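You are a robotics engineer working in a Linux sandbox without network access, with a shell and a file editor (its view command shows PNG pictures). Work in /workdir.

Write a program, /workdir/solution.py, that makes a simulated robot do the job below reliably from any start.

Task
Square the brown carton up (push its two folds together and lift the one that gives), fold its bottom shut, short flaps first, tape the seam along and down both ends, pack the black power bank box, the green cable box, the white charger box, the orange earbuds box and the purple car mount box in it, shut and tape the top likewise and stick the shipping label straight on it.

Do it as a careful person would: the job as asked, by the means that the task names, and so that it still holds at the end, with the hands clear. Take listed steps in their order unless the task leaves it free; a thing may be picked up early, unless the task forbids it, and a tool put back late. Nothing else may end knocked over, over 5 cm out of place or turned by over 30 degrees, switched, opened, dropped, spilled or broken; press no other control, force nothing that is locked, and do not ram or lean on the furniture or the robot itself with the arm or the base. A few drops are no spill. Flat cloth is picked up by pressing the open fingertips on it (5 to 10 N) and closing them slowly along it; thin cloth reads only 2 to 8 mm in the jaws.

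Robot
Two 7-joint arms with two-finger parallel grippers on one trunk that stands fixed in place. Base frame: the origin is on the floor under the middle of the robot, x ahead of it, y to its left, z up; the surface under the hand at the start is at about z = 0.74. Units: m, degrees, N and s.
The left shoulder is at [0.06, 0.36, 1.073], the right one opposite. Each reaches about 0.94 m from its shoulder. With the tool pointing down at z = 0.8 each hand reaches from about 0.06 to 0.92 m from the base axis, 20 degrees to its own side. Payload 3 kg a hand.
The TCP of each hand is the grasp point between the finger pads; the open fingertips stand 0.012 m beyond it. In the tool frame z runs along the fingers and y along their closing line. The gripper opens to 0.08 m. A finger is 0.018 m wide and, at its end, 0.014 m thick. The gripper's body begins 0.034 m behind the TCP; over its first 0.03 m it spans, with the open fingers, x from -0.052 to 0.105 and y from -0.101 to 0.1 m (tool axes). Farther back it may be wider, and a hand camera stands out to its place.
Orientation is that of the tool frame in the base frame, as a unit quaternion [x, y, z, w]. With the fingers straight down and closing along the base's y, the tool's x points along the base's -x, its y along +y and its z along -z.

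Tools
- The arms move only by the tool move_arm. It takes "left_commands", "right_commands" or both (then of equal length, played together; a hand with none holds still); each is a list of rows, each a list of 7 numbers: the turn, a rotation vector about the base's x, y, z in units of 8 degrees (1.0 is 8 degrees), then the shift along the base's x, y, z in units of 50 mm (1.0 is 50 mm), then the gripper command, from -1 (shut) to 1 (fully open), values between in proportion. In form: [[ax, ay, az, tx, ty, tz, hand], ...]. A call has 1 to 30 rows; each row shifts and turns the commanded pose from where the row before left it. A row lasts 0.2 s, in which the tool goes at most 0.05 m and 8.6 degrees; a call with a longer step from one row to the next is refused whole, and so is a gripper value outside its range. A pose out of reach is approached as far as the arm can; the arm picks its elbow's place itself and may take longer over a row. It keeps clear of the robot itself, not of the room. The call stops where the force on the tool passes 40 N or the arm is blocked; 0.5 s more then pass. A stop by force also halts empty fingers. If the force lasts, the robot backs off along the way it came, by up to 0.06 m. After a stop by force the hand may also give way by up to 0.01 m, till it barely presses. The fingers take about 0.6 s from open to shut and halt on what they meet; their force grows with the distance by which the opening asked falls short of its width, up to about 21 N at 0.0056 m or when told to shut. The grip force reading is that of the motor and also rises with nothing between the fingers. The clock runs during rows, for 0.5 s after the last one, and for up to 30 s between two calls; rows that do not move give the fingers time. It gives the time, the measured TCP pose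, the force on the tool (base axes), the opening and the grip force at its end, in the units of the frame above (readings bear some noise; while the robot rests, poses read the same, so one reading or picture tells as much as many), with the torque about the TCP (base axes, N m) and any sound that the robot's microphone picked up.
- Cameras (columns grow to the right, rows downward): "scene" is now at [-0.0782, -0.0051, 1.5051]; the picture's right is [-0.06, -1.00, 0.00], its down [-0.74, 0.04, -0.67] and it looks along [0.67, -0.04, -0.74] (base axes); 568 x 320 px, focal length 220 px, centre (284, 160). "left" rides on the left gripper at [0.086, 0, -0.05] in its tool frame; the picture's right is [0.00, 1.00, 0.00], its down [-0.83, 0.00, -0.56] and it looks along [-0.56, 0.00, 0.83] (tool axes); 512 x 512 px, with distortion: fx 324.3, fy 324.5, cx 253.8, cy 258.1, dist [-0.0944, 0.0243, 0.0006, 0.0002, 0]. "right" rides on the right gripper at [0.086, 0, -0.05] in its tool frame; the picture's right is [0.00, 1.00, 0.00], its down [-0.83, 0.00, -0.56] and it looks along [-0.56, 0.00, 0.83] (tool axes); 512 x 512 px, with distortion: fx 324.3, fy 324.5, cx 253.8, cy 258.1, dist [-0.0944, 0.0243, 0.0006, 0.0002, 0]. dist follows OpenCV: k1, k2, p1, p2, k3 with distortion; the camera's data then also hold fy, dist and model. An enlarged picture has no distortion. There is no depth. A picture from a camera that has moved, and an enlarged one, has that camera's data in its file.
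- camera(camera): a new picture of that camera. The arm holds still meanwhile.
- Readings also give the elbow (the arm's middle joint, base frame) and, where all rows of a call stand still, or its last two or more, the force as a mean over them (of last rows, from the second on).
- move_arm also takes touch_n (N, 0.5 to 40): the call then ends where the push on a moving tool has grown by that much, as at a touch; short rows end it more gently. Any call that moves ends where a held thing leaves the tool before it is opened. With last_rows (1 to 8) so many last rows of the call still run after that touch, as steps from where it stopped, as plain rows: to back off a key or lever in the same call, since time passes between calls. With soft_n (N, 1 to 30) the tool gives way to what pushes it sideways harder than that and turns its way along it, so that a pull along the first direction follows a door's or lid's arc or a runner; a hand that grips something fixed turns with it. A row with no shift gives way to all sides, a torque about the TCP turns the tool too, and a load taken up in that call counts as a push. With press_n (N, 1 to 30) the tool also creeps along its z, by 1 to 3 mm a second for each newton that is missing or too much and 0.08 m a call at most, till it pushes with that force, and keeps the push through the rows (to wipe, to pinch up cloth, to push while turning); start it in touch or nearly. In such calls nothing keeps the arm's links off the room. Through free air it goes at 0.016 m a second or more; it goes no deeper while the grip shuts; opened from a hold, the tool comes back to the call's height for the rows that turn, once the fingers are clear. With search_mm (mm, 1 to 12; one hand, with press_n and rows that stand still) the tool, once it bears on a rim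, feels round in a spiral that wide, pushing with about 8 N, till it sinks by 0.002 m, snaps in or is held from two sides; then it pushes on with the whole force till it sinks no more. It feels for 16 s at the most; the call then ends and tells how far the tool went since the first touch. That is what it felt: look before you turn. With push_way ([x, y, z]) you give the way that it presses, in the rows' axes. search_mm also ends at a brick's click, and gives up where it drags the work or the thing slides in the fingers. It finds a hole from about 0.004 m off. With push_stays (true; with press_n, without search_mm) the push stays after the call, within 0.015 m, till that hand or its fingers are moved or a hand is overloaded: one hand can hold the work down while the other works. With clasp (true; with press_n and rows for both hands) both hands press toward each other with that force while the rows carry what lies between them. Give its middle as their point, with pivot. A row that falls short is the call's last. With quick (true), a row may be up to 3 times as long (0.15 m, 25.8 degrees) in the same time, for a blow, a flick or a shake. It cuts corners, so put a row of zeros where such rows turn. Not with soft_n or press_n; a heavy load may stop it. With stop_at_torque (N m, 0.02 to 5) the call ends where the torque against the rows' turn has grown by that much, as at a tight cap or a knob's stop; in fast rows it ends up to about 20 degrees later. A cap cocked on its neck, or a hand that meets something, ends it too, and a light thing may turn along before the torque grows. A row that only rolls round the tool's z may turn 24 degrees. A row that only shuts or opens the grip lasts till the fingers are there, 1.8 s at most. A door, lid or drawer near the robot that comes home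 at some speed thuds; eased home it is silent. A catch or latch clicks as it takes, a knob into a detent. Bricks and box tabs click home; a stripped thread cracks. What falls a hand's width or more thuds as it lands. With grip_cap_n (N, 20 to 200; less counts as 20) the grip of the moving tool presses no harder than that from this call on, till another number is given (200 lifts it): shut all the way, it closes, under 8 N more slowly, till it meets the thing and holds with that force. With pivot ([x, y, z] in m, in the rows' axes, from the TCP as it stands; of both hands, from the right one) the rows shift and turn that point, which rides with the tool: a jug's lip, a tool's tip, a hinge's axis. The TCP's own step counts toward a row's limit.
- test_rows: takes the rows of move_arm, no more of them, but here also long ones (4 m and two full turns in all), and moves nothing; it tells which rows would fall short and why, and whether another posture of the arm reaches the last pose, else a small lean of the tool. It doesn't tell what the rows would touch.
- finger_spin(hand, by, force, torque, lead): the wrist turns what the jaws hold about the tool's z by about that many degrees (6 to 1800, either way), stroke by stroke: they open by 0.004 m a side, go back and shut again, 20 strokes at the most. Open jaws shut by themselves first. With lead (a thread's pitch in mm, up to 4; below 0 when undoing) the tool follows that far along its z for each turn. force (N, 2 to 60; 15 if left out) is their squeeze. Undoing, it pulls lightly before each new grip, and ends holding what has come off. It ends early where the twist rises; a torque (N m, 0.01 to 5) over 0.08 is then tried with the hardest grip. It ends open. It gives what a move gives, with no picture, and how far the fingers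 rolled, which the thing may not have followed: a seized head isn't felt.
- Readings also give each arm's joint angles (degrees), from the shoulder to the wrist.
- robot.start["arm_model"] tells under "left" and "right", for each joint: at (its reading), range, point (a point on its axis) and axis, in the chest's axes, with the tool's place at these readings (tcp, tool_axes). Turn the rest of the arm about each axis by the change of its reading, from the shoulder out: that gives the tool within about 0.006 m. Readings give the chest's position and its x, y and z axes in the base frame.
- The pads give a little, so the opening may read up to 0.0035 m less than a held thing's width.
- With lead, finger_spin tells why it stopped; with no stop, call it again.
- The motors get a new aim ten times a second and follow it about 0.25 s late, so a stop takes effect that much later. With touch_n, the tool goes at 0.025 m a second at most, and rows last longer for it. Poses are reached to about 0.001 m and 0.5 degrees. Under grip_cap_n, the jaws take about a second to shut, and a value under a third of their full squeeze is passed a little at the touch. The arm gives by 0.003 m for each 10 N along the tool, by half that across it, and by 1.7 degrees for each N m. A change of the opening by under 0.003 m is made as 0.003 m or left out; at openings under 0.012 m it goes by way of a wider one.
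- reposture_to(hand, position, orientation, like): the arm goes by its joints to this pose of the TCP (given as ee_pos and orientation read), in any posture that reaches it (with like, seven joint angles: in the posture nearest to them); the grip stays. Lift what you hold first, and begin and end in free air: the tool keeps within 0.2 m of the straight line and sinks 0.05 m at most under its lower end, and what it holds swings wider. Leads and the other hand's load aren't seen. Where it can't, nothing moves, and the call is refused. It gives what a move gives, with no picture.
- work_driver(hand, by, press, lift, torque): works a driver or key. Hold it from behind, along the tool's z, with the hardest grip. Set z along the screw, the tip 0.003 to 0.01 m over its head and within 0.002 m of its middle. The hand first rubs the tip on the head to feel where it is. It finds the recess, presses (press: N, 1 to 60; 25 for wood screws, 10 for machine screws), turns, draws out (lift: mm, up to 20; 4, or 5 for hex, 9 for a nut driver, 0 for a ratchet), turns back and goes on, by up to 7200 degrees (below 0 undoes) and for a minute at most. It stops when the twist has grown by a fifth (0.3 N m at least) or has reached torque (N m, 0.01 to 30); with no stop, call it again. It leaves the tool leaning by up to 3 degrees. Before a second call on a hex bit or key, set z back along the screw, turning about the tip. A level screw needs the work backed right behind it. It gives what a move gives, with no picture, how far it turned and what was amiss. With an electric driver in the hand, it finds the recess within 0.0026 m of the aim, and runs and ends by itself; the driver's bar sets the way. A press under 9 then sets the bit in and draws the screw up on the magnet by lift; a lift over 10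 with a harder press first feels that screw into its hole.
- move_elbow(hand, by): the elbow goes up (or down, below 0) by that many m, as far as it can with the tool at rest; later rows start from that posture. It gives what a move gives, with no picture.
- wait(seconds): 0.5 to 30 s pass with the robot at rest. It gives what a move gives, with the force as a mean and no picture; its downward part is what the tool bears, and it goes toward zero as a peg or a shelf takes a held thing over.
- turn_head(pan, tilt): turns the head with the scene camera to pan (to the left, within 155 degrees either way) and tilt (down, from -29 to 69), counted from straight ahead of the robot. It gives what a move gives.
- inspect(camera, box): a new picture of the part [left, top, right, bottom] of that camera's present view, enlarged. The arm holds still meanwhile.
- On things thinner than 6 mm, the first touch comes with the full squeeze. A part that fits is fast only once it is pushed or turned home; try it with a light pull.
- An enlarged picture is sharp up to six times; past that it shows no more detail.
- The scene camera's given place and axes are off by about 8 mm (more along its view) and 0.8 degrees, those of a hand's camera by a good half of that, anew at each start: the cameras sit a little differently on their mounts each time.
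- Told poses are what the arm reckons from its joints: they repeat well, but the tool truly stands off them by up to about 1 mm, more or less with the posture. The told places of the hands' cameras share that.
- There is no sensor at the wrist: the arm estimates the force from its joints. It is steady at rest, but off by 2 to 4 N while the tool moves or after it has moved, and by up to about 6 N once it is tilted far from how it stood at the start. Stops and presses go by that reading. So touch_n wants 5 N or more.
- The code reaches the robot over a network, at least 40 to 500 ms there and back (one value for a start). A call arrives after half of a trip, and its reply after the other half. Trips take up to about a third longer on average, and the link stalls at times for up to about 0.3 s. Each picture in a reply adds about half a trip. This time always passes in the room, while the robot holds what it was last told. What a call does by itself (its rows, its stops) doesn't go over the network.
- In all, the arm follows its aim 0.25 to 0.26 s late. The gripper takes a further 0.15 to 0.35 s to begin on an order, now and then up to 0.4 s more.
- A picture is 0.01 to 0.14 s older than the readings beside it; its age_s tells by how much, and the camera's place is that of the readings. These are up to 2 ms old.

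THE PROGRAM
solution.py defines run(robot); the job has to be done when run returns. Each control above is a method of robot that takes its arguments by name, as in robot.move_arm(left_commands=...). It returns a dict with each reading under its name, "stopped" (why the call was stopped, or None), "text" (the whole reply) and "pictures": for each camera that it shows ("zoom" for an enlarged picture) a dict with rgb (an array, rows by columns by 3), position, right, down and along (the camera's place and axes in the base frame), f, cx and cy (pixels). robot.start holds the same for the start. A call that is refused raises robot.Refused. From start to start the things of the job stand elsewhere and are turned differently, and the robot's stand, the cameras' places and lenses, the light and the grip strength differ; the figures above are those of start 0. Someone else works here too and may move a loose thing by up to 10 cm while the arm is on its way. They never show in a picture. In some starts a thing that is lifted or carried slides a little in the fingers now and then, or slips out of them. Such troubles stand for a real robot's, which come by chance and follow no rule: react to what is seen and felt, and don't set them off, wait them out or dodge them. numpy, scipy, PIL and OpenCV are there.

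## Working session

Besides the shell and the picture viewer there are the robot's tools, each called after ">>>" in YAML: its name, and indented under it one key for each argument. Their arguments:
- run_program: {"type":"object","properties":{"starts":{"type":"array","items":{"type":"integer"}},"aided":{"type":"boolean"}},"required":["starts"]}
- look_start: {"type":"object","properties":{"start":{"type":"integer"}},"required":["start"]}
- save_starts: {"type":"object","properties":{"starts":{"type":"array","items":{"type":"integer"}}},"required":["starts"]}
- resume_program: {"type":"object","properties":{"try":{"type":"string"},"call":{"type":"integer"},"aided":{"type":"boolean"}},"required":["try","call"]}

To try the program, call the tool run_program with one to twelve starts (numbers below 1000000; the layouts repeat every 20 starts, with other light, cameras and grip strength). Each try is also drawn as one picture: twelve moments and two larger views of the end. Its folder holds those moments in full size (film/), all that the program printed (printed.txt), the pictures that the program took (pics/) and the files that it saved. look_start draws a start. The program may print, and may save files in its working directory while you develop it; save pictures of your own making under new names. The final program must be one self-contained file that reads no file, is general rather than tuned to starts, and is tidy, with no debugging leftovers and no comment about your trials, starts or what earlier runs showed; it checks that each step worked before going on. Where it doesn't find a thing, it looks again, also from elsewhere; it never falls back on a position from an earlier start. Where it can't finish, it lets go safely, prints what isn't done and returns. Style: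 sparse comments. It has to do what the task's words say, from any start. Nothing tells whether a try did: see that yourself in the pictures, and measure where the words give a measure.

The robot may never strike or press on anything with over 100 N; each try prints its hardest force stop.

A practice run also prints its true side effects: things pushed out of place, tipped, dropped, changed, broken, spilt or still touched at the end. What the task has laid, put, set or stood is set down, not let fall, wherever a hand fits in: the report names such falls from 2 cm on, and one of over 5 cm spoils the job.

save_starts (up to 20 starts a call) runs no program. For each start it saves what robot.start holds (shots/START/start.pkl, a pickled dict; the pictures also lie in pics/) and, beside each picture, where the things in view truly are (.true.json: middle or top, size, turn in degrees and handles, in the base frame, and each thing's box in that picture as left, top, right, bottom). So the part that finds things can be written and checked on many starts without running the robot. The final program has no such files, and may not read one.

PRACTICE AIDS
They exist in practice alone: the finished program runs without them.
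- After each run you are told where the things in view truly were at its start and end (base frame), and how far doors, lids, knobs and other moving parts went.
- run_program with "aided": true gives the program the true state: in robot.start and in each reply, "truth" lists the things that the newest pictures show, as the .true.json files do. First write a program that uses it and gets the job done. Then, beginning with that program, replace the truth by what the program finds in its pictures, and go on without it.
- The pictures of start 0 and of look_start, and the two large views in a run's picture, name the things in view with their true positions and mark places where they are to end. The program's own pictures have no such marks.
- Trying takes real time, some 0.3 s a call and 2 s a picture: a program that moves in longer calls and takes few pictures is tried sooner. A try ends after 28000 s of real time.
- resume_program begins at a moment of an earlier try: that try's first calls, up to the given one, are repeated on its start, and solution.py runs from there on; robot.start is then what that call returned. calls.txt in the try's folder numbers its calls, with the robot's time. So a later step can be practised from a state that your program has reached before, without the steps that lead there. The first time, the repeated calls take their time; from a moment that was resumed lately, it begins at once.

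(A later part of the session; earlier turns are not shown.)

>>> run_program:
  starts: [140,141,142,143,144,145,146,147,148,149,150,151]
  aided: true

```text
start 140: the program ran to its end; ended at 2567 s after 1391 calls; force stops 5, the hardest at 40 N; side effects: order carton back top is still touched; order carton front top is still touched; orange earbuds box was let fall 3 cm into its place; picture: runs/094_start140/film.png
truly, at the start (base frame, m): brown carton middle [0.542, 0.046, 0.742], turned -91.0 degrees; black power bank box middle [0.491, 0.251, 0.762], turned -92.0 degrees; brown carton inside top [0.497, 0.047, 0.818], turned -91.0 degrees; green cable box middle [0.576, 0.361, 0.76], turned -92.0 degrees; white charger box middle [0.609, 0.251, 0.765], turned -90.0 degrees; orange earbuds box middle [0.691, 0.361, 0.763], turned -90.0 degrees; purple car mount box middle [0.706, 0.251, 0.765], turned -88.0 degrees; shipping label middle [0.578, -0.502, 0.815], turned -92.0 degrees; brown carton back top flap middle [0.627, -0.106, 0.751], turned to 0.0 degrees (shut 90.0, open 0.0); red tape gun middle [0.6, -0.319, 0.769], turned 11.0 degrees; brown carton back wall middle [0.538, -0.104, 0.751], turned to 178.0 degrees (shut 90.0, open 0.0); picking mat middle [0.591, 0.306, 0.744], turned -90.0 degrees; leaflet middle [0.89, -0.035, 0.873], turned -90.0 degrees; brown carton back bottom flap middle [0.45, -0.102, 0.751], turned to 0.0 degrees (shut 90.0, open 0.0); brown carton front top flap middle [0.63, 0.044, 0.742], turned to 0.0 degrees (shut 90.0, open 0.0); brown carton left top flap middle [0.627, 0.079, 0.748], turned to 0.0 degrees (shut 90.0, open 0.0)
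truly, at the end (base frame, m): brown carton middle [0.508, 0.051, 0.794], turned -12.0 degrees; orange earbuds box middle [0.571, -0.021, 0.792], turned -13.0 degrees; shipping label middle [0.578, -0.502, 0.815], turned -92.0 degrees; brown carton left top flap middle [0.422, -0.008, 0.841], turned to 90.0 degrees (shut 90.0, open 0.0); brown carton left wall middle [0.384, -0.002, 0.794], turned to 88.9 degrees (shut 90.0, open 0.0); brown carton back top flap middle [0.487, -0.062, 0.845], turned to 90.3 degrees (shut 90.0, open 0.0); brown carton front top flap middle [0.5, 0.014, 0.844], turned to 90.3 degrees (shut 90.0, open 0.0); brown carton back wall middle [0.479, -0.1, 0.795], turned to 91.1 degrees (shut 90.0, open 0.0); brown carton back bottom flap middle [0.487, -0.063, 0.743], turned to 88.6 degrees (shut 90.0, open 0.0); brown carton right top flap middle [0.566, -0.039, 0.841], turned to 90.0 degrees (shut 90.0, open 0.0); brown carton right wall middle [0.603, -0.047, 0.794], turned to 88.9 degrees (shut 90.0, open 0.0); red tape gun middle [0.616, -0.327, 0.767], turned -75.0 degrees; label feeder middle [0.604, -0.503, 0.777], turned -92.0 degrees; picking mat middle [0.591, 0.306, 0.744], turned -90.0 degrees; leaflet middle [0.89, -0.035, 0.873], turned -90.0 degrees
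truly, parts that move: brown carton back top flap turns from 90 (shut) to 0 (open) degrees: 0 at the start, -68.6 to 90.3 on the way, 90.3 at the end; brown carton back wall turns from 90 (shut) to 0 (open) degrees: 178 at the start, 45 to 178 on the way, 91.1 at the end; brown carton back bottom flap turns from 90 (shut) to 0 (open) degrees: 0 at the start, 0 to 90.3 on the way, 88.6 at the end; brown carton front top flap turns from 90 (shut) to 0 (open) degrees: 0 at the start, -71.5 to 90.3 on the way, 90.3 at the end; brown carton left top flap turns from 90 (shut) to 0 (open) degrees: 0 at the start, -1 to 127.3 on the way, 90 at the end; brown carton right top flap turns from 90 (shut) to 0 (open) degrees: -0 at the start, -0 to 117 on the way, 90 at the end; brown carton right wall turns from 90 (shut) to 0 (open) degrees: 2 at the start, 2 to 135 on the way, 88.9 at the end; brown carton right bottom flap turns from 90 (shut) to 0 (open) degrees: -0 at the start, -0 to 124.4 on the way, 89.6 at the end
Trying again: drill
Trying again: the hand does not get round the tape gun
The tape gun is not back in its place.
Trying again: the hand does not get round the tape gun
Trying again: the hand does not get round the tape gun
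The tape gun is not back in its place.
Packing was cut short: drill
Packing was cut short: drill
Trying again: the green cable box is not in sight
Trying again: the hand does not get round the green cable box
Packing was cut short: the hand does not get round the green cable box
Trying again: the hand does not get round the green cable box
Trying again: stopped in row 5 (left hand): the force on the tool passed its limit at 40 N (the readings are from after the stop); the commanded pose is now the measured one
Packing was cut short: stopped in row 5 (left hand): the force on the tool passed its limit at 40 N (the readings are from after the stop); the commanded pose is now the measured one
Trying again: the hand does not get round the green cable box
Trying again: stopped in row 3 (left hand): the force on the tool passed its limit at 40 N (the readings are from after the stop); the commanded pose is now the measured one
Packing was cut short: drill
The carton is packed, taped and labelled.

start 141: the program ran to its end; ended at 161 s after 65 calls; force stops 0; side effects: none; picture: runs/094_start141/film.png
truly, at the start (base frame, m): brown carton middle [0.556, 0.015, 0.742], turned -108.0 degrees; black power bank box middle [0.421, 0.267, 0.762], turned -99.0 degrees; brown carton inside top [0.513, 0.029, 0.818], turned -108.0 degrees; green cable box middle [0.518, 0.366, 0.76], turned -99.0 degrees; white charger box middle [0.538, 0.253, 0.765], turned -97.0 degrees; orange earbuds box middle [0.632, 0.353, 0.763], turned -97.0 degrees; purple car mount box middle [0.634, 0.242, 0.765], turned -95.0 degrees; shipping label middle [0.555, -0.501, 0.815], turned -86.0 degrees; brown carton back wall middle [0.51, -0.128, 0.751], turned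 to 178.0 degrees (shut 90.0, open 0.0); picking mat middle [0.527, 0.31, 0.744], turned -97.0 degrees; brown carton back top flap middle [0.595, -0.154, 0.751], turned to 0.0 degrees (shut 90.0, open 0.0); brown carton back bottom flap middle [0.426, -0.101, 0.751], turned to 0.0 degrees (shut 90.0, open 0.0); brown carton front top flap middle [0.64, -0.012, 0.742], turned to 0.0 degrees (shut 90.0, open 0.0); red tape gun middle [0.53, -0.335, 0.769], turned 10.0 degrees; brown carton left wall middle [0.566, 0.049, 0.748], turned to 2.0 degrees (shut 90.0, open 0.0); brown carton left top flap middle [0.647, 0.023, 0.748], turned to 0.0 degrees (shut 90.0, open 0.0)
truly, at the end (base frame, m): brown carton middle [0.461, 0.069, 0.742], turned -90.0 degrees; black power bank box middle [0.421, 0.267, 0.762], turned -99.0 degrees; brown carton inside top [0.416, 0.069, 0.818], turned -90.0 degrees; green cable box middle [0.518, 0.366, 0.76], turned -99.0 degrees; white charger box middle [0.538, 0.253, 0.765], turned -97.0 degrees; orange earbuds box middle [0.632, 0.353, 0.763], turned -97.0 degrees; purple car mount box middle [0.634, 0.242, 0.765], turned -95.0 degrees; shipping label middle [0.555, -0.501, 0.815], turned -86.0 degrees; red tape gun middle [0.53, -0.335, 0.769], turned 10.0 degrees; picking mat middle [0.527, 0.31, 0.744], turned -97.0 degrees; label feeder middle [0.581, -0.499, 0.777], turned -86.0 degrees
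truly, parts that move: brown carton back wall turns from 90 (shut) to 0 (open) degrees: 178 at the start, 142 to 178 on the way, 170.7 at the end; brown carton back top flap turns from 90 (shut) to 0 (open) degrees: 0 at the start, 0 to 0 on the way, 0 at the end; brown carton back bottom flap turns from 90 (shut) to 0 (open) degrees: 0 at the start, 0 to 0 on the way, 0 at the end; brown carton front top flap turns from 90 (shut) to 0 (open) degrees: 0 at the start, 0 to 0.7 on the way, 0.7 at the end; brown carton left wall turns from 90 (shut) to 0 (open) degrees: 2 at the start, 2 to 38 on the way, 9.3 at the end; brown carton left top flap turns from 90 (shut) to 0 (open) degrees: 0 at the start, 0 to 0 on the way, 0 at the end; brown carton right top flap turns from 90 (shut) to 0 (open) degrees: -0 at the start, -0 to 0.4 on the way, 0.4 at the end; brown carton right wall turns from 90 (shut) to 0 (open) degrees: 2 at the start, 2 to 38 on the way, 9.3 at the end
Trying again: drill
Trying again: the flat carton is not in sight
Stopped: the flat carton is not in sight. Not done: squaring the carton up, folding its bottom shut, taping its bottom, drill, turning it upright, packing the black power bank box, packing the green cable box, packing the white charger box, packing the orange earbuds box, packing the purple car mount box, folding its top shut.

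start 142: the program ran to its end; ended at 1461 s after 851 calls; force stops 1, the hardest at 40 N; side effects: order carton back top is still touched; order carton front top is still touched; goods cable was dropped, not set down; green cable box was let fall 21 cm into its place; picture: runs/094_start142/film.png
truly, at the start (base frame, m): brown carton middle [0.605, 0.14, 0.742], turned -90.0 degrees; black power bank box middle [0.535, 0.35, 0.762], turned -92.0 degrees; brown carton inside top [0.56, 0.14, 0.818], turned -90.0 degrees; green cable box middle [0.62, 0.46, 0.76], turned -92.0 degrees; white charger box middle [0.653, 0.35, 0.765], turned -90.0 degrees; orange earbuds box middle [0.735, 0.46, 0.763], turned -90.0 degrees; purple car mount box middle [0.75, 0.35, 0.765], turned -88.0 degrees; shipping label middle [0.624, -0.395, 0.815], turned -90.0 degrees; brown carton back bottom flap middle [0.516, -0.01, 0.751], turned to 0.0 degrees (shut 90.0, open 0.0); picking mat middle [0.635, 0.405, 0.744], turned -90.0 degrees; brown carton back wall middle [0.605, -0.01, 0.751], turned to 178.0 degrees (shut 90.0, open 0.0); red tape gun middle [0.63, -0.235, 0.769], turned 10.0 degrees; brown carton back top flap middle [0.694, -0.01, 0.751], turned to 0.0 degrees (shut 90.0, open 0.0); brown carton front bottom flap middle [0.516, 0.14, 0.742], turned to 0.0 degrees (shut 90.0, open 0.0); brown carton left bottom flap middle [0.52, 0.175, 0.748], turned to 0.0 degrees (shut 90.0, open 0.0); brown carton left wall middle [0.605, 0.175, 0.748], turned to 2.0 degrees (shut 90.0, open 0.0)
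truly, at the end (base frame, m): brown carton middle [0.562, 0.096, 0.792], turned -13.0 degrees; white charger box middle [0.651, 0.352, 0.765], turned -90.0 degrees; orange earbuds box middle [0.623, 0.024, 0.791], turned -14.0 degrees; shipping label middle [0.626, -0.401, 0.815], turned -88.0 degrees; brown carton left top flap middle [0.474, 0.038, 0.84], turned to 89.9 degrees (shut 90.0, open 0.0); brown carton left wall middle [0.437, 0.046, 0.793], turned to 88.9 degrees (shut 90.0, open 0.0); brown carton back top flap middle [0.538, -0.017, 0.844], turned to 90.2 degrees (shut 90.0, open 0.0); brown carton front top flap middle [0.553, 0.059, 0.843], turned to 90.1 degrees (shut 90.0, open 0.0); brown carton back wall middle [0.53, -0.055, 0.794], turned to 91.1 degrees (shut 90.0, open 0.0); brown carton back bottom flap middle [0.538, -0.018, 0.743], turned to 89.3 degrees (shut 90.0, open 0.0); brown carton right top flap middle [0.617, 0.004, 0.84], turned to 89.9 degrees (shut 90.0, open 0.0); red tape gun middle [0.608, -0.188, 0.769], turned 61.0 degrees; brown carton right wall middle [0.655, -0.005, 0.793], turned to 88.9 degrees (shut 90.0, open 0.0); label feeder middle [0.652, -0.4, 0.777], turned -88.0 degrees; picking mat middle [0.635, 0.405, 0.744], turned -90.0 degrees; leaflet middle [0.94, 0.065, 0.873], turned -90.0 degrees
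truly, parts that move: brown carton back bottom flap turns from 90 (shut) to 0 (open) degrees: 0 at the start, 0 to 90.3 on the way, 89.3 at the end; brown carton back wall turns from 90 (shut) to 0 (open) degrees: 178 at the start, 45 to 178 on the way, 91.1 at the end; brown carton back top flap turns from 90 (shut) to 0 (open) degrees: 0 at the start, -69.3 to 90.3 on the way, 90.2 at the end; brown carton front bottom flap turns from 90 (shut) to 0 (open) degrees: 0 at the start, 0 to 90.3 on the way, 89.2 at the end; brown carton left bottom flap turns from 90 (shut) to 0 (open) degrees: 0 at the start, 0 to 110.8 on the way, 89.6 at the end; brown carton left wall turns from 90 (shut) to 0 (open) degrees: 2 at the start, 2 to 135 on the way, 88.9 at the end; brown carton left top flap turns from 90 (shut) to 0 (open) degrees: 0 at the start, -0.3 to 136.3 on the way, 89.9 at the end; brown carton front top flap turns from 90 (shut) to 0 (open) degrees: 0 at the start, -71.2 to 90.1 on the way, 90.1 at the end
Trying again: drill
The tape gun is not back in its place.
Packing was cut short: drill
Trying again: the hand does not get round the green cable box
Packing was cut short: reposture_to was refused (it found no way there; nothing moved)
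Packing was cut short: drill
Packing was cut short: something is in the way of the white charger box
Packing was cut short: something is in the way of the white charger box
Packing was cut short: something is in the way of the white charger box
Packing was cut short: something is in the way of the white charger box
Packing was cut short: something is in the way of the white charger box
Packing was cut short: something is in the way of the white charger box
Packing was cut short: drill
The carton is packed, taped and labelled.

start 143: the program ran to its end; ended at 769 s after 400 calls; force stops 0; side effects: none; picture: runs/094_start143/film.png
truly, at the start (base frame, m): brown carton middle [0.609, -0.03, 0.742], turned -91.0 degrees; black power bank box middle [0.485, 0.193, 0.762], turned -90.0 degrees; brown carton inside top [0.565, -0.03, 0.818], turned -91.0 degrees; green cable box middle [0.566, 0.306, 0.76], turned -90.0 degrees; white charger box middle [0.603, 0.197, 0.765], turned -88.0 degrees; orange earbuds box middle [0.681, 0.31, 0.763], turned -88.0 degrees; purple car mount box middle [0.7, 0.2, 0.765], turned -86.0 degrees; shipping label middle [0.598, -0.551, 0.815], turned -96.0 degrees; brown carton back wall middle [0.607, -0.18, 0.751], turned to 178.0 degrees (shut 90.0, open 0.0); brown carton back bottom flap middle [0.519, -0.179, 0.751], turned to 0.0 degrees (shut 90.0, open 0.0); brown carton back top flap middle [0.696, -0.181, 0.751], turned to 0.0 degrees (shut 90.0, open 0.0); red tape gun middle [0.596, -0.371, 0.769], turned 13.0 degrees; picking mat middle [0.583, 0.251, 0.744], turned -88.0 degrees; brown carton front bottom flap middle [0.52, -0.029, 0.742], turned to 0.0 degrees (shut 90.0, open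 0.0); brown carton left wall middle [0.61, 0.005, 0.748], turned to 2.0 degrees (shut 90.0, open 0.0); brown carton left bottom flap middle [0.525, 0.006, 0.748], turned to 0.0 degrees (shut 90.0, open 0.0)
truly, at the end (base frame, m): brown carton middle [0.523, -0.012, 0.818], turned -9.0 degrees; black power bank box middle [0.485, 0.193, 0.762], turned -90.0 degrees; brown carton inside top [0.522, -0.09, 0.775], turned -9.0 degrees; green cable box middle [0.566, 0.306, 0.76], turned -90.0 degrees; white charger box middle [0.603, 0.197, 0.765], turned -88.0 degrees; orange earbuds box middle [0.681, 0.31, 0.763], turned -88.0 degrees; purple car mount box middle [0.7, 0.2, 0.765], turned -86.0 degrees; shipping label middle [0.598, -0.551, 0.815], turned -96.0 degrees; brown carton back top flap middle [0.481, -0.161, 0.906], turned to -0.0 degrees (shut 90.0, open 0.0); brown carton right top flap middle [0.598, -0.101, 0.93], turned to 0.0 degrees (shut 90.0, open 0.0); brown carton back wall middle [0.504, -0.164, 0.82], turned to 92.1 degrees (shut 90.0, open 0.0); brown carton left top flap middle [0.386, -0.068, 0.872], turned to 1.2 degrees (shut 90.0, open 0.0); picking mat middle [0.583, 0.251, 0.744], turned -88.0 degrees; brown carton right wall middle [0.62, -0.105, 0.848], turned to 87.9 degrees (shut 90.0, open 0.0); brown carton front top flap middle [0.5, -0.009, 0.904], turned to 1.4 degrees (shut 90.0, open 0.0); label feeder middle [0.624, -0.554, 0.777], turned -96.0 degrees
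truly, parts that move: brown carton back wall turns from 90 (shut) to 0 (open) degrees: 178 at the start, 45 to 178 on the way, 92.1 at the end; brown carton back bottom flap turns from 90 (shut) to 0 (open) degrees: 0 at the start, 0 to 90.3 on the way, 89.8 at the end; brown carton back top flap turns from 90 (shut) to 0 (open) degrees: 0 at the start, -3.3 to 1.3 on the way, -0 at the end; brown carton front bottom flap turns from 90 (shut) to 0 (open) degrees: 0 at the start, 0 to 90.3 on the way, 89.9 at the end; brown carton left wall turns from 90 (shut) to 0 (open) degrees: 2 at the start, 2 to 135 on the way, 87.9 at the end; brown carton left bottom flap turns from 90 (shut) to 0 (open) degrees: 0 at the start, 0 to 114.2 on the way, 89.7 at the end; brown carton right wall turns from 90 (shut) to 0 (open) degrees: 2 at the start, 2 to 135 on the way, 87.9 at the end; brown carton right bottom flap turns from 90 (shut) to 0 (open) degrees: -0 at the start, -0 to 122.3 on the way, 89.7 at the end
Trying again: drill
Trying again: drill
Trying again: the tape gun is not in sight
The tape gun is not back in its place.
Stopped: the carton is not in sight. Not done: turning it upright, packing the black power bank box, packing the green cable box, packing the white charger box, packing the orange earbuds box, packing the purple car mount box, folding its top shut.

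start 144: the program ran to its end; ended at 2100 s after 1131 calls; force stops 2, the hardest at 51 N; side effects: none; picture: runs/094_start144/film.png
truly, at the start (base frame, m): brown carton middle [0.655, 0.14, 0.742], turned -90.0 degrees; black power bank box middle [0.585, 0.35, 0.762], turned -92.0 degrees; brown carton inside top [0.61, 0.14, 0.818], turned -90.0 degrees; green cable box middle [0.67, 0.46, 0.76], turned -92.0 degrees; white charger box middle [0.703, 0.35, 0.765], turned -90.0 degrees; orange earbuds box middle [0.785, 0.46, 0.763], turned -90.0 degrees; purple car mount box middle [0.8, 0.35, 0.765], turned -88.0 degrees; shipping label middle [0.674, -0.395, 0.815], turned -90.0 degrees; brown carton back bottom flap middle [0.566, -0.01, 0.751], turned to 0.0 degrees (shut 90.0, open 0.0); brown carton back wall middle [0.655, -0.01, 0.751], turned to 178.0 degrees (shut 90.0, open 0.0); brown carton back top flap middle [0.744, -0.01, 0.751], turned to 0.0 degrees (shut 90.0, open 0.0); brown carton front bottom flap middle [0.566, 0.14, 0.742], turned to 0.0 degrees (shut 90.0, open 0.0); brown carton left bottom flap middle [0.57, 0.175, 0.748], turned to 0.0 degrees (shut 90.0, open 0.0); brown carton left wall middle [0.655, 0.175, 0.748], turned to 2.0 degrees (shut 90.0, open 0.0); red tape gun middle [0.68, -0.235, 0.769], turned 10.0 degrees; brown carton front top flap middle [0.744, 0.14, 0.742], turned to 0.0 degrees (shut 90.0, open 0.0)
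truly, at the end (base frame, m): brown carton middle [0.677, 0.097, 0.796], turned -1.0 degrees; black power bank box middle [0.585, 0.35, 0.762], turned -92.0 degrees; brown carton inside top [0.676, 0.021, 0.749], turned -1.0 degrees; green cable box middle [0.67, 0.46, 0.76], turned -92.0 degrees; white charger box middle [0.703, 0.35, 0.765], turned -90.0 degrees; orange earbuds box middle [0.785, 0.46, 0.763], turned -90.0 degrees; purple car mount box middle [0.8, 0.35, 0.765], turned -88.0 degrees; shipping label middle [0.674, -0.395, 0.815], turned -90.0 degrees
truly, parts that move: brown carton back bottom flap turns from 90 (shut) to 0 (open) degrees: 0 at the start, 0 to 90.3 on the way, 88.9 at the end; brown carton back wall turns from 90 (shut) to 0 (open) degrees: 178 at the start, 45 to 178 on the way, 92.6 at the end; brown carton back top flap turns from 90 (shut) to 0 (open) degrees: 0 at the start, -2.5 to 4 on the way, 1.5 at the end; brown carton front bottom flap turns from 90 (shut) to 0 (open) degrees: 0 at the start, 0 to 90.3 on the way, 88.8 at the end; brown carton left bottom flap turns from 90 (shut) to 0 (open) degrees: 0 at the start, 0 to 109.1 on the way, 89.7 at the end; brown carton left wall turns from 90 (shut) to 0 (open) degrees: 2 at the start, 2 to 135 on the way, 87.4 at the end; brown carton front top flap turns from 90 (shut) to 0 (open) degrees: 0 at the start, -3.1 to 4.5 on the way, 1.5 at the end; brown carton left top flap turns from 90 (shut) to 0 (open) degrees: 0 at the start, 0 to 1.1 on the way, 1 at the end
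Trying again: drill
Trying again: the tape gun is not in sight
The tape gun is not back in its place.
Trying again: the hand does not get round the tape gun
Trying again: the hand does not get round the tape gun
The tape gun is not back in its place.
Trying again: stopped in row 3 (right hand): the force on the tool passed its limit at 46 N (the readings are from after the stop); the commanded pose is now the measured one
Trying again: the carton is not in sight
Stopped: stopped in row 2 (right hand): the force on the tool passed its limit at 51 N (the readings are from after the stop); the commanded pose is now the measured one. Not done: turning it upright, packing the black power bank box, packing the green cable box, packing the white charger box, packing the orange earbuds box, packing the purple car mount box, folding its top shut.

start 145: the program ran to its end; ended at 831 s after 377 calls; force stops 2, the hardest at 40 N; side effects: none; picture: runs/094_start145/film.png
truly, at the start (base frame, m): brown carton middle [0.476, 0.013, 0.742], turned -89.0 degrees; black power bank box middle [0.438, 0.255, 0.762], turned -96.0 degrees; brown carton inside top [0.432, 0.012, 0.818], turned -89.0 degrees; green cable box middle [0.531, 0.359, 0.76], turned -96.0 degrees; white charger box middle [0.556, 0.247, 0.765], turned -94.0 degrees; orange earbuds box middle [0.646, 0.35, 0.763], turned -94.0 degrees; purple car mount box middle [0.653, 0.24, 0.765], turned -92.0 degrees; shipping label middle [0.508, -0.497, 0.815], turned -89.0 degrees; picking mat middle [0.542, 0.303, 0.744], turned -94.0 degrees; brown carton back top flap middle [0.568, -0.135, 0.751], turned to 0.0 degrees (shut 90.0, open 0.0); red tape gun middle [0.523, -0.318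, 0.769], turned 6.0 degrees; brown carton back wall middle [0.48, -0.137, 0.751], turned to 178.0 degrees (shut 90.0, open 0.0); leaflet middle [0.84, -0.035, 0.873], turned -90.0 degrees; brown carton front top flap middle [0.565, 0.015, 0.742], turned to 0.0 degrees (shut 90.0, open 0.0); brown carton back bottom flap middle [0.391, -0.139, 0.751], turned to 0.0 degrees (shut 90.0, open 0.0); brown carton left top flap middle [0.56, 0.05, 0.748], turned to 0.0 degrees (shut 90.0, open 0.0)
truly, at the end (base frame, m): brown carton middle [0.517, 0.06, 0.792], turned 1.0 degrees; black power bank box middle [0.438, 0.255, 0.762], turned -96.0 degrees; brown carton inside top [0.519, -0.017, 0.748], turned 1.0 degrees; green cable box middle [0.531, 0.359, 0.76], turned -96.0 degrees; white charger box middle [0.556, 0.247, 0.765], turned -94.0 degrees; orange earbuds box middle [0.646, 0.35, 0.763], turned -94.0 degrees; purple car mount box middle [0.653, 0.24, 0.765], turned -92.0 degrees; shipping label middle [0.508, -0.497, 0.815], turned -89.0 degrees; label feeder middle [0.534, -0.496, 0.777], turned -89.0 degrees; brown carton back top flap middle [0.528, -0.093, 0.882], turned to 1.0 degrees (shut 90.0, open 0.0); picking mat middle [0.542, 0.303, 0.744], turned -94.0 degrees; red tape gun middle [0.602, -0.176, 0.827], turned 174.0 degrees; brown carton front top flap middle [0.517, 0.059, 0.881], turned to 1.4 degrees (shut 90.0, open 0.0); brown carton left top flap middle [0.411, -0.02, 0.878], turned to 1.1 degrees (shut 90.0, open 0.0)
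truly, parts that move: brown carton back top flap turns from 90 (shut) to 0 (open) degrees: 0 at the start, -3.4 to 8.3 on the way, 1 at the end; brown carton back wall turns from 90 (shut) to 0 (open) degrees: 178 at the start, 45 to 178 on the way, 92.6 at the end; brown carton front top flap turns from 90 (shut) to 0 (open) degrees: 0 at the start, -0.6 to 1.5 on the way, 1.4 at the end; brown carton back bottom flap turns from 90 (shut) to 0 (open) degrees: 0 at the start, 0 to 90.3 on the way, 89.7 at the end; brown carton left top flap turns from 90 (shut) to 0 (open) degrees: 0 at the start, -0.1 to 1.1 on the way, 1.1 at the end; brown carton right wall turns from 90 (shut) to 0 (open) degrees: 2 at the start, 2 to 135 on the way, 87.4 at the end; brown carton right bottom flap turns from 90 (shut) to 0 (open) degrees: -0 at the start, -0 to 123.5 on the way, 89.7 at the end; brown carton right top flap turns from 90 (shut) to 0 (open) degrees: -0 at the start, -0 to 0.3 on the way, 0.2 at the end
Trying again: drill
Trying again: drill
The tape gun is not back in its place.
Trying again: stopped in row 17 (right hand): the force on the tool passed its limit at 40 N (the readings are from after the stop); the commanded pose is now the measured one
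Trying again: the carton is not in sight
Stopped: stopped in row 15 (right hand): the force on the tool passed its limit at 40 N (the readings are from after the stop); the commanded pose is now the measured one. Not done: turning it upright, packing the black power bank box, packing the green cable box, packing the white charger box, packing the orange earbuds box, packing the purple car mount box, folding its top shut.

start 146: the program ran to its end; ended at 840 s after 499 calls; force stops 3, the hardest at 47 N; side effects: none; picture: runs/094_start146/film.png
truly, at the start (base frame, m): brown carton middle [0.607, 0.155, 0.742], turned -84.0 degrees; black power bank box middle [0.588, 0.355, 0.762], turned -93.0 degrees; brown carton inside top [0.563, 0.15, 0.818], turned -84.0 degrees; green cable box middle [0.675, 0.463, 0.76], turned -93.0 degrees; white charger box middle [0.706, 0.352, 0.765], turned -91.0 degrees; orange earbuds box middle [0.79, 0.461, 0.763], turned -91.0 degrees; purple car mount box middle [0.803, 0.35, 0.765], turned -89.0 degrees; shipping label middle [0.693, -0.403, 0.815], turned -85.0 degrees; brown carton back bottom flap middle [0.534, -0.004, 0.751], turned to 0.0 degrees (shut 90.0, open 0.0); brown carton back wall middle [0.623, 0.005, 0.751], turned to 178.0 degrees (shut 90.0, open 0.0); brown carton front bottom flap middle [0.519, 0.145, 0.742], turned to 0.0 degrees (shut 90.0, open 0.0); brown carton left bottom flap middle [0.519, 0.181, 0.748], turned to 0.0 degrees (shut 90.0, open 0.0); brown carton back top flap middle [0.711, 0.015, 0.751], turned to 0.0 degrees (shut 90.0, open 0.0); brown carton left wall middle [0.604, 0.189, 0.748], turned to 2.0 degrees (shut 90.0, open 0.0); red tape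 gun middle [0.695, -0.22, 0.769], turned 10.0 degrees; brown carton front top flap middle [0.696, 0.164, 0.742], turned to 0.0 degrees (shut 90.0, open 0.0)
truly, at the end (base frame, m): brown carton middle [0.615, 0.095, 0.853], turned -88.0 degrees; black power bank box middle [0.588, 0.355, 0.762], turned -93.0 degrees; brown carton inside top [0.573, 0.017, 0.857], turned -88.0 degrees; green cable box middle [0.675, 0.463, 0.76], turned -93.0 degrees; white charger box middle [0.706, 0.352, 0.765], turned -91.0 degrees; orange earbuds box middle [0.79, 0.461, 0.763], turned -91.0 degrees; purple car mount box middle [0.803, 0.35, 0.765], turned -89.0 degrees; shipping label middle [0.693, -0.403, 0.815], turned -85.0 degrees; brown carton left bottom flap middle [0.571, 0.021, 0.927], turned to 89.7 degrees (shut 90.0, open 0.0); brown carton left wall middle [0.618, 0.023, 0.965], turned to 87.6 degrees (shut 90.0, open 0.0); brown carton front bottom flap middle [0.566, 0.056, 0.855], turned to 89.7 degrees (shut 90.0, open 0.0)
truly, parts that move: brown carton back bottom flap turns from 90 (shut) to 0 (open) degrees: 0 at the start, 0 to 90.3 on the way, 89.7 at the end; brown carton back wall turns from 90 (shut) to 0 (open) degrees: 178 at the start, 45 to 178 on the way, 92.4 at the end; brown carton front bottom flap turns from 90 (shut) to 0 (open) degrees: 0 at the start, 0 to 90.3 on the way, 89.7 at the end; brown carton left bottom flap turns from 90 (shut) to 0 (open) degrees: 0 at the start, 0 to 111.5 on the way, 89.7 at the end; brown carton back top flap turns from 90 (shut) to 0 (open) degrees: 0 at the start, -2.1 to 8.6 on the way, 1.4 at the end; brown carton left wall turns from 90 (shut) to 0 (open) degrees: 2 at the start, 2 to 135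 on the way, 87.6 at the end; brown carton front top flap turns from 90 (shut) to 0 (open) degrees: 0 at the start, -0.1 to 4.3 on the way, 1.4 at the end; brown carton left top flap turns from 90 (shut) to 0 (open) degrees: 0 at the start, 0 to 0.6 on the way, 0.5 at the end
Trying again: drill
Trying again: the tape gun is not in sight
The tape gun is not back in its place.
Trying again: the tape gun is not in sight
Trying again: the tape gun is not in sight
The tape gun is not back in its place.
Trying again: stopped in row 3 (right hand): the force on the tool passed its limit at 44 N (the readings are from after the stop); the commanded pose is now the measured one
Trying again: stopped in row 3 (right hand): the force on the tool passed its limit at 47 N (the readings are from after the stop); the commanded pose is now the measured one
Stopped: stopped in row 2 (right hand): the force on the tool passed its limit at 47 N (the readings are from after the stop); the commanded pose is now the measured one. Not done: turning it upright, packing the black power bank box, packing the green cable box, packing the white charger box, packing the orange earbuds box, packing the purple car mount box, folding its top shut.

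start 147: the program ran to its end; ended at 944 s after 555 calls; force stops 0; side effects: order carton back top is still touched; order carton front top is still touched; picture: runs/094_start147/film.png
truly, at the start (base frame, m): brown carton middle [0.601, 0.043, 0.742], turned -86.0 degrees; black power bank box middle [0.525, 0.261, 0.762], turned -97.0 degrees; brown carton inside top [0.556, 0.04, 0.818], turned -86.0 degrees; green cable box middle [0.62, 0.362, 0.76], turned -97.0 degrees; white charger box middle [0.642, 0.249, 0.765], turned -95.0 degrees; orange earbuds box middle [0.735, 0.351, 0.763], turned -95.0 degrees; purple car mount box middle [0.739, 0.24, 0.765], turned -93.0 degrees; shipping label middle [0.623, -0.502, 0.815], turned -92.0 degrees; picking mat middle [0.63, 0.306, 0.744], turned -95.0 degrees; brown carton back bottom flap middle [0.522, -0.112, 0.751], turned to 0.0 degrees (shut 90.0, open 0.0); brown carton back wall middle [0.611, -0.106, 0.751], turned to 178.0 degrees (shut 90.0, open 0.0); red tape gun middle [0.639, -0.301, 0.769], turned 8.0 degrees; brown carton back top flap middle [0.699, -0.101, 0.751], turned to 0.0 degrees (shut 90.0, open 0.0); brown carton front bottom flap middle [0.512, 0.037, 0.742], turned to 0.0 degrees (shut 90.0, open 0.0); brown carton left bottom flap middle [0.514, 0.073, 0.748], turned to 0.0 degrees (shut 90.0, open 0.0); brown carton left wall middle [0.599, 0.078, 0.748], turned to 2.0 degrees (shut 90.0, open 0.0)
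truly, at the end (base frame, m): brown carton middle [0.563, 0.065, 0.792], turned -13.0 degrees; orange earbuds box middle [0.622, -0.009, 0.79], turned -13.0 degrees; shipping label middle [0.623, -0.502, 0.815], turned -92.0 degrees; brown carton left top flap middle [0.476, 0.007, 0.839], turned to 89.9 degrees (shut 90.0, open 0.0); brown carton left wall middle [0.438, 0.014, 0.792], turned to 88.7 degrees (shut 90.0, open 0.0); brown carton back top flap middle [0.54, -0.049, 0.843], turned to 90.2 degrees (shut 90.0, open 0.0); brown carton front top flap middle [0.554, 0.027, 0.843], turned to 90.2 degrees (shut 90.0, open 0.0); brown carton back wall middle [0.531, -0.086, 0.792], turned to 91.3 degrees (shut 90.0, open 0.0); brown carton back bottom flap middle [0.54, -0.049, 0.742], turned to 90.0 degrees (shut 90.0, open 0.0); brown carton right top flap middle [0.619, -0.028, 0.839], turned to 89.9 degrees (shut 90.0, open 0.0); brown carton right wall middle [0.656, -0.036, 0.792], turned to 88.7 degrees (shut 90.0, open 0.0); red tape gun middle [0.636, -0.305, 0.769], turned 8.0 degrees; label feeder middle [0.649, -0.503, 0.777], turned -92.0 degrees; picking mat middle [0.63, 0.306, 0.744], turned -95.0 degrees; leaflet middle [0.94, -0.035, 0.873], turned -90.0 degrees
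truly, parts that move: brown carton back bottom flap turns from 90 (shut) to 0 (open) degrees: 0 at the start, 0 to 90.3 on the way, 90 at the end; brown carton back wall turns from 90 (shut) to 0 (open) degrees: 178 at the start, 45 to 178 on the way, 91.3 at the end; brown carton back top flap turns from 90 (shut) to 0 (open) degrees: 0 at the start, -68.3 to 90.3 on the way, 90.2 at the end; brown carton front bottom flap turns from 90 (shut) to 0 (open) degrees: 0 at the start, 0 to 90.3 on the way, 90 at the end; brown carton left bottom flap turns from 90 (shut) to 0 (open) degrees: 0 at the start, -0.1 to 114.3 on the way, 89.7 at the end; brown carton left wall turns from 90 (shut) to 0 (open) degrees: 2 at the start, 2 to 135 on the way, 88.7 at the end; brown carton right bottom flap turns from 90 (shut) to 0 (open) degrees: -0 at the start, -0 to 119.9 on the way, 89.7 at the end; brown carton right wall turns from 90 (shut) to 0 (open) degrees: 2 at the start, 2 to 135 on the way, 88.7 at the end
Trying again: drill
Trying again: drill
Packing was cut short: drill
Packing was cut short: drill
Packing was cut short: stopped in row 1 (left hand): the arm was blocked (forearm on something outside); the commanded pose is now the measured one
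Packing was cut short: drill
The carton is packed, taped and labelled.

start 148: the program ran to its end; ended at 2254 s after 1140 calls; force stops 0; side effects: order carton back top is still touched; order carton front top is still touched; picture: runs/094_start148/film.png
truly, at the start (base frame, m): brown carton middle [0.516, 0.012, 0.742], turned -88.0 degrees; black power bank box middle [0.475, 0.264, 0.762], turned -99.0 degrees; brown carton inside top [0.471, 0.011, 0.818], turned -88.0 degrees; green cable box middle [0.573, 0.362, 0.76], turned -99.0 degrees; white charger box middle [0.592, 0.248, 0.765], turned -97.0 degrees; orange earbuds box middle [0.687, 0.347, 0.763], turned -97.0 degrees; purple car mount box middle [0.688, 0.236, 0.765], turned -95.0 degrees; shipping label middle [0.574, -0.495, 0.815], turned -90.0 degrees; picking mat middle [0.581, 0.305, 0.744], turned -97.0 degrees; brown carton back top flap middle [0.61, -0.134, 0.751], turned to 0.0 degrees (shut 90.0, open 0.0); brown carton back wall middle [0.521, -0.138, 0.751], turned to 178.0 degrees (shut 90.0, open 0.0); red tape gun middle [0.593, -0.332, 0.769], turned 11.0 degrees; leaflet middle [0.89, -0.035, 0.873], turned -90.0 degrees; brown carton front top flap middle [0.605, 0.015, 0.742], turned to 0.0 degrees (shut 90.0, open 0.0); brown carton left top flap middle [0.599, 0.05, 0.748], turned to 0.0 degrees (shut 90.0, open 0.0); brown carton back bottom flap middle [0.433, -0.141, 0.751], turned to 0.0 degrees (shut 90.0, open 0.0)
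truly, at the end (base frame, m): brown carton middle [0.506, 0.069, 0.792], turned -15.0 degrees; orange earbuds box middle [0.565, -0.006, 0.79], turned -17.0 degrees; shipping label middle [0.574, -0.495, 0.815], turned -90.0 degrees; brown carton left top flap middle [0.416, 0.014, 0.839], turned to 90.0 degrees (shut 90.0, open 0.0); brown carton back top flap middle [0.478, -0.043, 0.843], turned to 90.3 degrees (shut 90.0, open 0.0); brown carton left wall middle [0.379, 0.024, 0.792], turned to 89.0 degrees (shut 90.0, open 0.0); brown carton front top flap middle [0.496, 0.032, 0.843], turned to 90.3 degrees (shut 90.0, open 0.0); brown carton back wall middle [0.468, -0.08, 0.793], turned to 91.0 degrees (shut 90.0, open 0.0); brown carton back bottom flap middle [0.478, -0.043, 0.742], turned to 90.0 degrees (shut 90.0, open 0.0); brown carton front bottom flap middle [0.496, 0.032, 0.742], turned to 89.9 degrees (shut 90.0, open 0.0); brown carton right top flap middle [0.558, -0.025, 0.839], turned to 90.0 degrees (shut 90.0, open 0.0); brown carton right wall middle [0.595, -0.035, 0.792], turned to 89.0 degrees (shut 90.0, open 0.0); red tape gun middle [0.597, -0.337, 0.769], turned 9.0 degrees; label feeder middle [0.6, -0.495, 0.777], turned -90.0 degrees; picking mat middle [0.581, 0.305, 0.744], turned -97.0 degrees; leaflet middle [0.89, -0.035, 0.873], turned -90.0 degrees
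truly, parts that move: brown carton back top flap turns from 90 (shut) to 0 (open) degrees: 0 at the start, -68.3 to 90.3 on the way, 90.3 at the end; brown carton back wall turns from 90 (shut) to 0 (open) degrees: 178 at the start, 45 to 178 on the way, 91 at the end; brown carton front top flap turns from 90 (shut) to 0 (open) degrees: 0 at the start, -68.9 to 90.3 on the way, 90.3 at the end; brown carton left top flap turns from 90 (shut) to 0 (open) degrees: 0 at the start, -1.1 to 120 on the way, 90 at the end; brown carton back bottom flap turns from 90 (shut) to 0 (open) degrees: 0 at the start, 0 to 90.3 on the way, 90 at the end; brown carton right top flap turns from 90 (shut) to 0 (open) degrees: -0 at the start, -0 to 116.8 on the way, 90 at the end; brown carton right wall turns from 90 (shut) to 0 (open) degrees: 2 at the start, 2 to 135 on the way, 89 at the end; brown carton right bottom flap turns from 90 (shut) to 0 (open) degrees: -0 at the start, -0 to 122.9 on the way, 89.7 at the end
Trying again: drill
Trying again: no tape comes off on the flaps
Trying again: drill
Trying again: drill
Trying again: the tape gun cannot be picked up
Packing was cut short: drill
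Packing was cut short: drill
Packing was cut short: stopped in row 18 (left hand): the held thing left the tool; the commanded pose is now the measured one
Packing was cut short: drill
The carton is packed, taped and labelled.

start 149: the program ran to its end; ended at 2149 s after 1100 calls; force stops 0; side effects: order carton back top is still touched; order carton front top is still touched; green cable box was let fall 3 cm into its place; picture: runs/094_start149/film.png
truly, at the start (base frame, m): brown carton middle [0.553, 0.175, 0.742], turned -111.0 degrees; black power bank box middle [0.484, 0.394, 0.762], turned -89.0 degrees; brown carton inside top [0.511, 0.191, 0.818], turned -111.0 degrees; green cable box middle [0.564, 0.508, 0.76], turned -89.0 degrees; white charger box middle [0.602, 0.399, 0.765], turned -87.0 degrees; orange earbuds box middle [0.679, 0.513, 0.763], turned -87.0 degrees; purple car mount box middle [0.699, 0.404, 0.765], turned -85.0 degrees; shipping label middle [0.557, -0.355, 0.815], turned -83.0 degrees; brown carton back top flap middle [0.583, 0.003, 0.751], turned to 0.0 degrees (shut 90.0, open 0.0); brown carton back wall middle [0.5, 0.035, 0.751], turned to 178.0 degrees (shut 90.0, open 0.0); picking mat middle [0.581, 0.453, 0.744], turned -87.0 degrees; red tape gun middle [0.568, -0.194, 0.769], turned 5.0 degrees; brown carton left bottom flap middle [0.486, 0.238, 0.748], turned to 0.0 degrees (shut 90.0, open 0.0); brown carton back bottom flap middle [0.416, 0.066, 0.751], turned to 0.0 degrees (shut 90.0, open 0.0); brown carton front top flap middle [0.636, 0.144, 0.742], turned to 0.0 degrees (shut 90.0, open 0.0); brown carton front bottom flap middle [0.47, 0.206, 0.742], turned to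 0.0 degrees (shut 90.0, open 0.0)
truly, at the end (base frame, m): brown carton middle [0.511, 0.137, 0.792], turned -11.0 degrees; orange earbuds box middle [0.576, 0.068, 0.792], turned -10.0 degrees; purple car mount box middle [0.502, 0.079, 0.795], turned -11.0 degrees; shipping label middle [0.557, -0.355, 0.815], turned -83.0 degrees; brown carton left top flap middle [0.425, 0.076, 0.841], turned to 90.0 degrees (shut 90.0, open 0.0); brown carton back top flap middle [0.492, 0.024, 0.846], turned to 90.3 degrees (shut 90.0, open 0.0); brown carton left wall middle [0.388, 0.082, 0.795], turned to 89.1 degrees (shut 90.0, open 0.0); brown carton front top flap middle [0.504, 0.101, 0.844], turned to 90.0 degrees (shut 90.0, open 0.0); brown carton back wall middle [0.485, -0.015, 0.797], turned to 90.9 degrees (shut 90.0, open 0.0); brown carton back bottom flap middle [0.491, 0.021, 0.744], turned to 88.3 degrees (shut 90.0, open 0.0); brown carton right top flap middle [0.57, 0.049, 0.841], turned to 90.0 degrees (shut 90.0, open 0.0); brown carton right wall middle [0.607, 0.041, 0.795], turned to 89.1 degrees (shut 90.0, open 0.0); red tape gun middle [0.732, -0.121, 0.817], turned -171.0 degrees; label feeder middle [0.583, -0.352, 0.777], turned -83.0 degrees; leaflet middle [0.89, 0.115, 0.873], turned -90.0 degrees; picking mat middle [0.581, 0.453, 0.744], turned -87.0 degrees
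truly, parts that move: brown carton back top flap turns from 90 (shut) to 0 (open) degrees: 0 at the start, -68.1 to 90.4 on the way, 90.3 at the end; brown carton back wall turns from 90 (shut) to 0 (open) degrees: 178 at the start, 45 to 178 on the way, 90.9 at the end; brown carton left bottom flap turns from 90 (shut) to 0 (open) degrees: 0 at the start, 0 to 112.3 on the way, 89.6 at the end; brown carton back bottom flap turns from 90 (shut) to 0 (open) degrees: 0 at the start, 0 to 90.3 on the way, 88.3 at the end; brown carton front top flap turns from 90 (shut) to 0 (open) degrees: 0 at the start, -74 to 90.3 on the way, 90 at the end; brown carton front bottom flap turns from 90 (shut) to 0 (open) degrees: 0 at the start, -0.1 to 90.3 on the way, 88.2 at the end; brown carton left wall turns from 90 (shut) to 0 (open) degrees: 2 at the start, 2 to 135 on the way, 89.1 at the end; brown carton left top flap turns from 90 (shut) to 0 (open) degrees: 0 at the start, -0.7 to 123.5 on the way, 90 at the end
Trying again: the fingers slid off the folds
Trying again: drill
Trying again: drill
Trying again: the hand does not get round the tape gun
The tape gun is not back in its place.
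Trying again: the hand does not get round the tape gun
Trying again: the hand does not get round the tape gun
The tape gun is not back in its place.
Packing was cut short: drill
Packing was cut short: drill
Packing was cut short: drill
The carton is packed, taped and labelled.

start 150: the program ran to its end; ended at 1521 s after 751 calls; force stops 3, the hardest at 40 N; side effects: order carton back top is still touched; order carton front top is still touched; picture: runs/094_start150/film.png
truly, at the start (base frame, m): brown carton middle [0.501, 0.016, 0.742], turned -105.0 degrees; black power bank box middle [0.427, 0.241, 0.762], turned -87.0 degrees; brown carton inside top [0.458, 0.027, 0.818], turned -105.0 degrees; green cable box middle [0.502, 0.358, 0.76], turned -87.0 degrees; white charger box middle [0.545, 0.251, 0.765], turned -85.0 degrees; orange earbuds box middle [0.617, 0.367, 0.763], turned -85.0 degrees; purple car mount box middle [0.641, 0.259, 0.765], turned -83.0 degrees; shipping label middle [0.519, -0.503, 0.815], turned -92.0 degrees; brown carton back top flap middle [0.55, -0.152, 0.751], turned to 0.0 degrees (shut 90.0, open 0.0); brown carton back wall middle [0.464, -0.129, 0.751], turned to 178.0 degrees (shut 90.0, open 0.0); brown carton back bottom flap middle [0.378, -0.107, 0.751], turned to 0.0 degrees (shut 90.0, open 0.0); brown carton front top flap middle [0.587, -0.007, 0.742], turned to 0.0 degrees (shut 90.0, open 0.0); picking mat middle [0.522, 0.304, 0.744], turned -85.0 degrees; brown carton left top flap middle [0.592, 0.028, 0.748], turned to 0.0 degrees (shut 90.0, open 0.0); red tape gun middle [0.531, -0.335, 0.769], turned 7.0 degrees; brown carton left wall middle [0.51, 0.05, 0.748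], turned to 2.0 degrees (shut 90.0, open 0.0)
truly, at the end (base frame, m): brown carton middle [0.469, 0.053, 0.792], turned -13.0 degrees; orange earbuds box middle [0.526, -0.024, 0.79], turned -14.0 degrees; shipping label middle [0.519, -0.503, 0.815], turned -92.0 degrees; brown carton left top flap middle [0.38, -0.005, 0.839], turned to 89.8 degrees (shut 90.0, open 0.0); brown carton left wall middle [0.343, 0.004, 0.792], turned to 89.5 degrees (shut 90.0, open 0.0); brown carton back top flap middle [0.443, -0.059, 0.843], turned to 90.1 degrees (shut 90.0, open 0.0); brown carton front top flap middle [0.46, 0.016, 0.843], turned to 90.1 degrees (shut 90.0, open 0.0); brown carton back wall middle [0.435, -0.097, 0.792], turned to 90.5 degrees (shut 90.0, open 0.0); brown carton back bottom flap middle [0.444, -0.059, 0.742], turned to 90.0 degrees (shut 90.0, open 0.0); brown carton right top flap middle [0.523, -0.039, 0.839], turned to 89.8 degrees (shut 90.0, open 0.0); brown carton right wall middle [0.561, -0.047, 0.792], turned to 89.5 degrees (shut 90.0, open 0.0); red tape gun middle [0.636, -0.252, 0.767], turned -93.0 degrees; label feeder middle [0.545, -0.504, 0.777], turned -92.0 degrees; picking mat middle [0.522, 0.304, 0.744], turned -85.0 degrees
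truly, parts that move: brown carton back top flap turns from 90 (shut) to 0 (open) degrees: 0 at the start, -68.2 to 90.3 on the way, 90.1 at the end; brown carton back wall turns from 90 (shut) to 0 (open) degrees: 178 at the start, 45 to 178 on the way, 90.5 at the end; brown carton back bottom flap turns from 90 (shut) to 0 (open) degrees: 0 at the start, 0 to 90.3 on the way, 90 at the end; brown carton front top flap turns from 90 (shut) to 0 (open) degrees: 0 at the start, -67.8 to 90.3 on the way, 90.1 at the end; brown carton left top flap turns from 90 (shut) to 0 (open) degrees: 0 at the start, -1.1 to 123.4 on the way, 89.8 at the end; brown carton left wall turns from 90 (shut) to 0 (open) degrees: 2 at the start, 2 to 135 on the way, 89.5 at the end; brown carton right top flap turns from 90 (shut) to 0 (open) degrees: -0 at the start, -0 to 114.7 on the way, 89.8 at the end; brown carton right wall turns from 90 (shut) to 0 (open) degrees: 2 at the start, 2 to 135 on the way, 89.5 at the end
Trying again: drill
The tape gun is not back in its place.
Packing was cut short: drill
Packing was cut short: drill
Trying again: the green cable box is not in sight
Trying again: the hand does not get round the green cable box
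Packing was cut short: stopped in row 23 (left hand): the force on the tool passed its limit at 40 N (the readings are from after the stop); the commanded pose is now the measured one
Trying again: the hand does not get round the green cable box
Trying again: stopped in row 23 (left hand): the force on the tool passed its limit at 40 N (the readings are from after the stop); the commanded pose is now the measured one
Packing was cut short: stopped in row 23 (left hand): the force on the tool passed its limit at 40 N (the readings are from after the stop); the commanded pose is now the measured one
Trying again: the green cable box is not in sight
Packing was cut short: drill
The carton is packed, taped and labelled.

start 151: the program ran to its end; ended at 976 s after 469 calls; force stops 2, the hardest at 41 N; side effects: none; picture: runs/094_start151/film.png
truly, at the start (base frame, m): brown carton middle [0.605, 0.09, 0.742], turned -90.0 degrees; black power bank box middle [0.535, 0.3, 0.762], turned -92.0 degrees; brown carton inside top [0.56, 0.09, 0.818], turned -90.0 degrees; green cable box middle [0.62, 0.41, 0.76], turned -92.0 degrees; white charger box middle [0.653, 0.3, 0.765], turned -90.0 degrees; orange earbuds box middle [0.735, 0.41, 0.763], turned -90.0 degrees; purple car mount box middle [0.75, 0.3, 0.765], turned -88.0 degrees; shipping label middle [0.624, -0.445, 0.815], turned -90.0 degrees; brown carton back wall middle [0.605, -0.06, 0.751], turned to 178.0 degrees (shut 90.0, open 0.0); brown carton back top flap middle [0.694, -0.06, 0.751], turned to 0.0 degrees (shut 90.0, open 0.0); red tape gun middle [0.63, -0.285, 0.769], turned 10.0 degrees; brown carton back bottom flap middle [0.516, -0.06, 0.751], turned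 to 0.0 degrees (shut 90.0, open 0.0); picking mat middle [0.635, 0.355, 0.744], turned -90.0 degrees; brown carton front top flap middle [0.694, 0.09, 0.742], turned to 0.0 degrees (shut 90.0, open 0.0); brown carton left bottom flap middle [0.52, 0.125, 0.748], turned to 0.0 degrees (shut 90.0, open 0.0); brown carton left wall middle [0.605, 0.125, 0.748], turned to 2.0 degrees (shut 90.0, open 0.0)
truly, at the end (base frame, m): brown carton middle [0.548, 0.073, 0.866], turned 171.0 degrees; black power bank box middle [0.535, 0.3, 0.762], turned -92.0 degrees; brown carton inside top [0.536, -0.003, 0.911], turned 171.0 degrees; green cable box middle [0.62, 0.41, 0.76], turned -92.0 degrees; white charger box middle [0.653, 0.3, 0.765], turned -90.0 degrees; orange earbuds box middle [0.735, 0.41, 0.763], turned -90.0 degrees; purple car mount box middle [0.75, 0.3, 0.765], turned -88.0 degrees; shipping label middle [0.624, -0.445, 0.815], turned -90.0 degrees; brown carton back wall middle [0.518, -0.078, 0.866], turned to 92.3 degrees (shut 90.0, open 0.0); brown carton back bottom flap middle [0.524, -0.04, 0.918], turned to 88.7 degrees (shut 90.0, open 0.0); brown carton front bottom flap middle [0.542, 0.035, 0.918], turned to 89.1 degrees (shut 90.0, open 0.0); label feeder middle [0.65, -0.445, 0.777], turned -90.0 degrees; brown carton right bottom flap middle [0.46, 0.008, 0.913], turned to 89.7 degrees (shut 90.0, open 0.0); picking mat middle [0.635, 0.355, 0.744], turned -90.0 degrees; brown carton right wall middle [0.423, 0.015, 0.866], turned to 87.7 degrees (shut 90.0, open 0.0)
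truly, parts that move: brown carton back wall turns from 90 (shut) to 0 (open) degrees: 178 at the start, 45 to 178 on the way, 92.3 at the end; brown carton back top flap turns from 90 (shut) to 0 (open) degrees: 0 at the start, -2.7 to 10.2 on the way, 1.3 at the end; brown carton back bottom flap turns from 90 (shut) to 0 (open) degrees: 0 at the start, 0 to 90.3 on the way, 88.7 at the end; brown carton front top flap turns from 90 (shut) to 0 (open) degrees: 0 at the start, 0 to 5.2 on the way, 1.3 at the end; brown carton left bottom flap turns from 90 (shut) to 0 (open) degrees: 0 at the start, 0 to 110.9 on the way, 89.7 at the end; brown carton left wall turns from 90 (shut) to 0 (open) degrees: 2 at the start, 2 to 135 on the way, 87.7 at the end; brown carton left top flap turns from 90 (shut) to 0 (open) degrees: 0 at the start, 0 to 0.9 on the way, 0.8 at the end; brown carton right wall turns from 90 (shut) to 0 (open) degrees: 2 at the start, 2 to 135 on the way, 87.7 at the end
Trying again: drill
The tape gun is not back in its place.
Trying again: stopped in row 17 (right hand): the force on the tool passed its limit at 41 N (the readings are from after the stop); the commanded pose is now the measured one
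Trying again: stopped in row 15 (right hand): the force on the tool passed its limit at 40 N (the readings are from after the stop); the commanded pose is now the measured one
Stopped: the carton is not in sight. Not done: turning it upright, packing the black power bank box, packing the green cable box, packing the white charger box, packing the orange earbuds box, packing the purple car mount box, folding its top shut.
```

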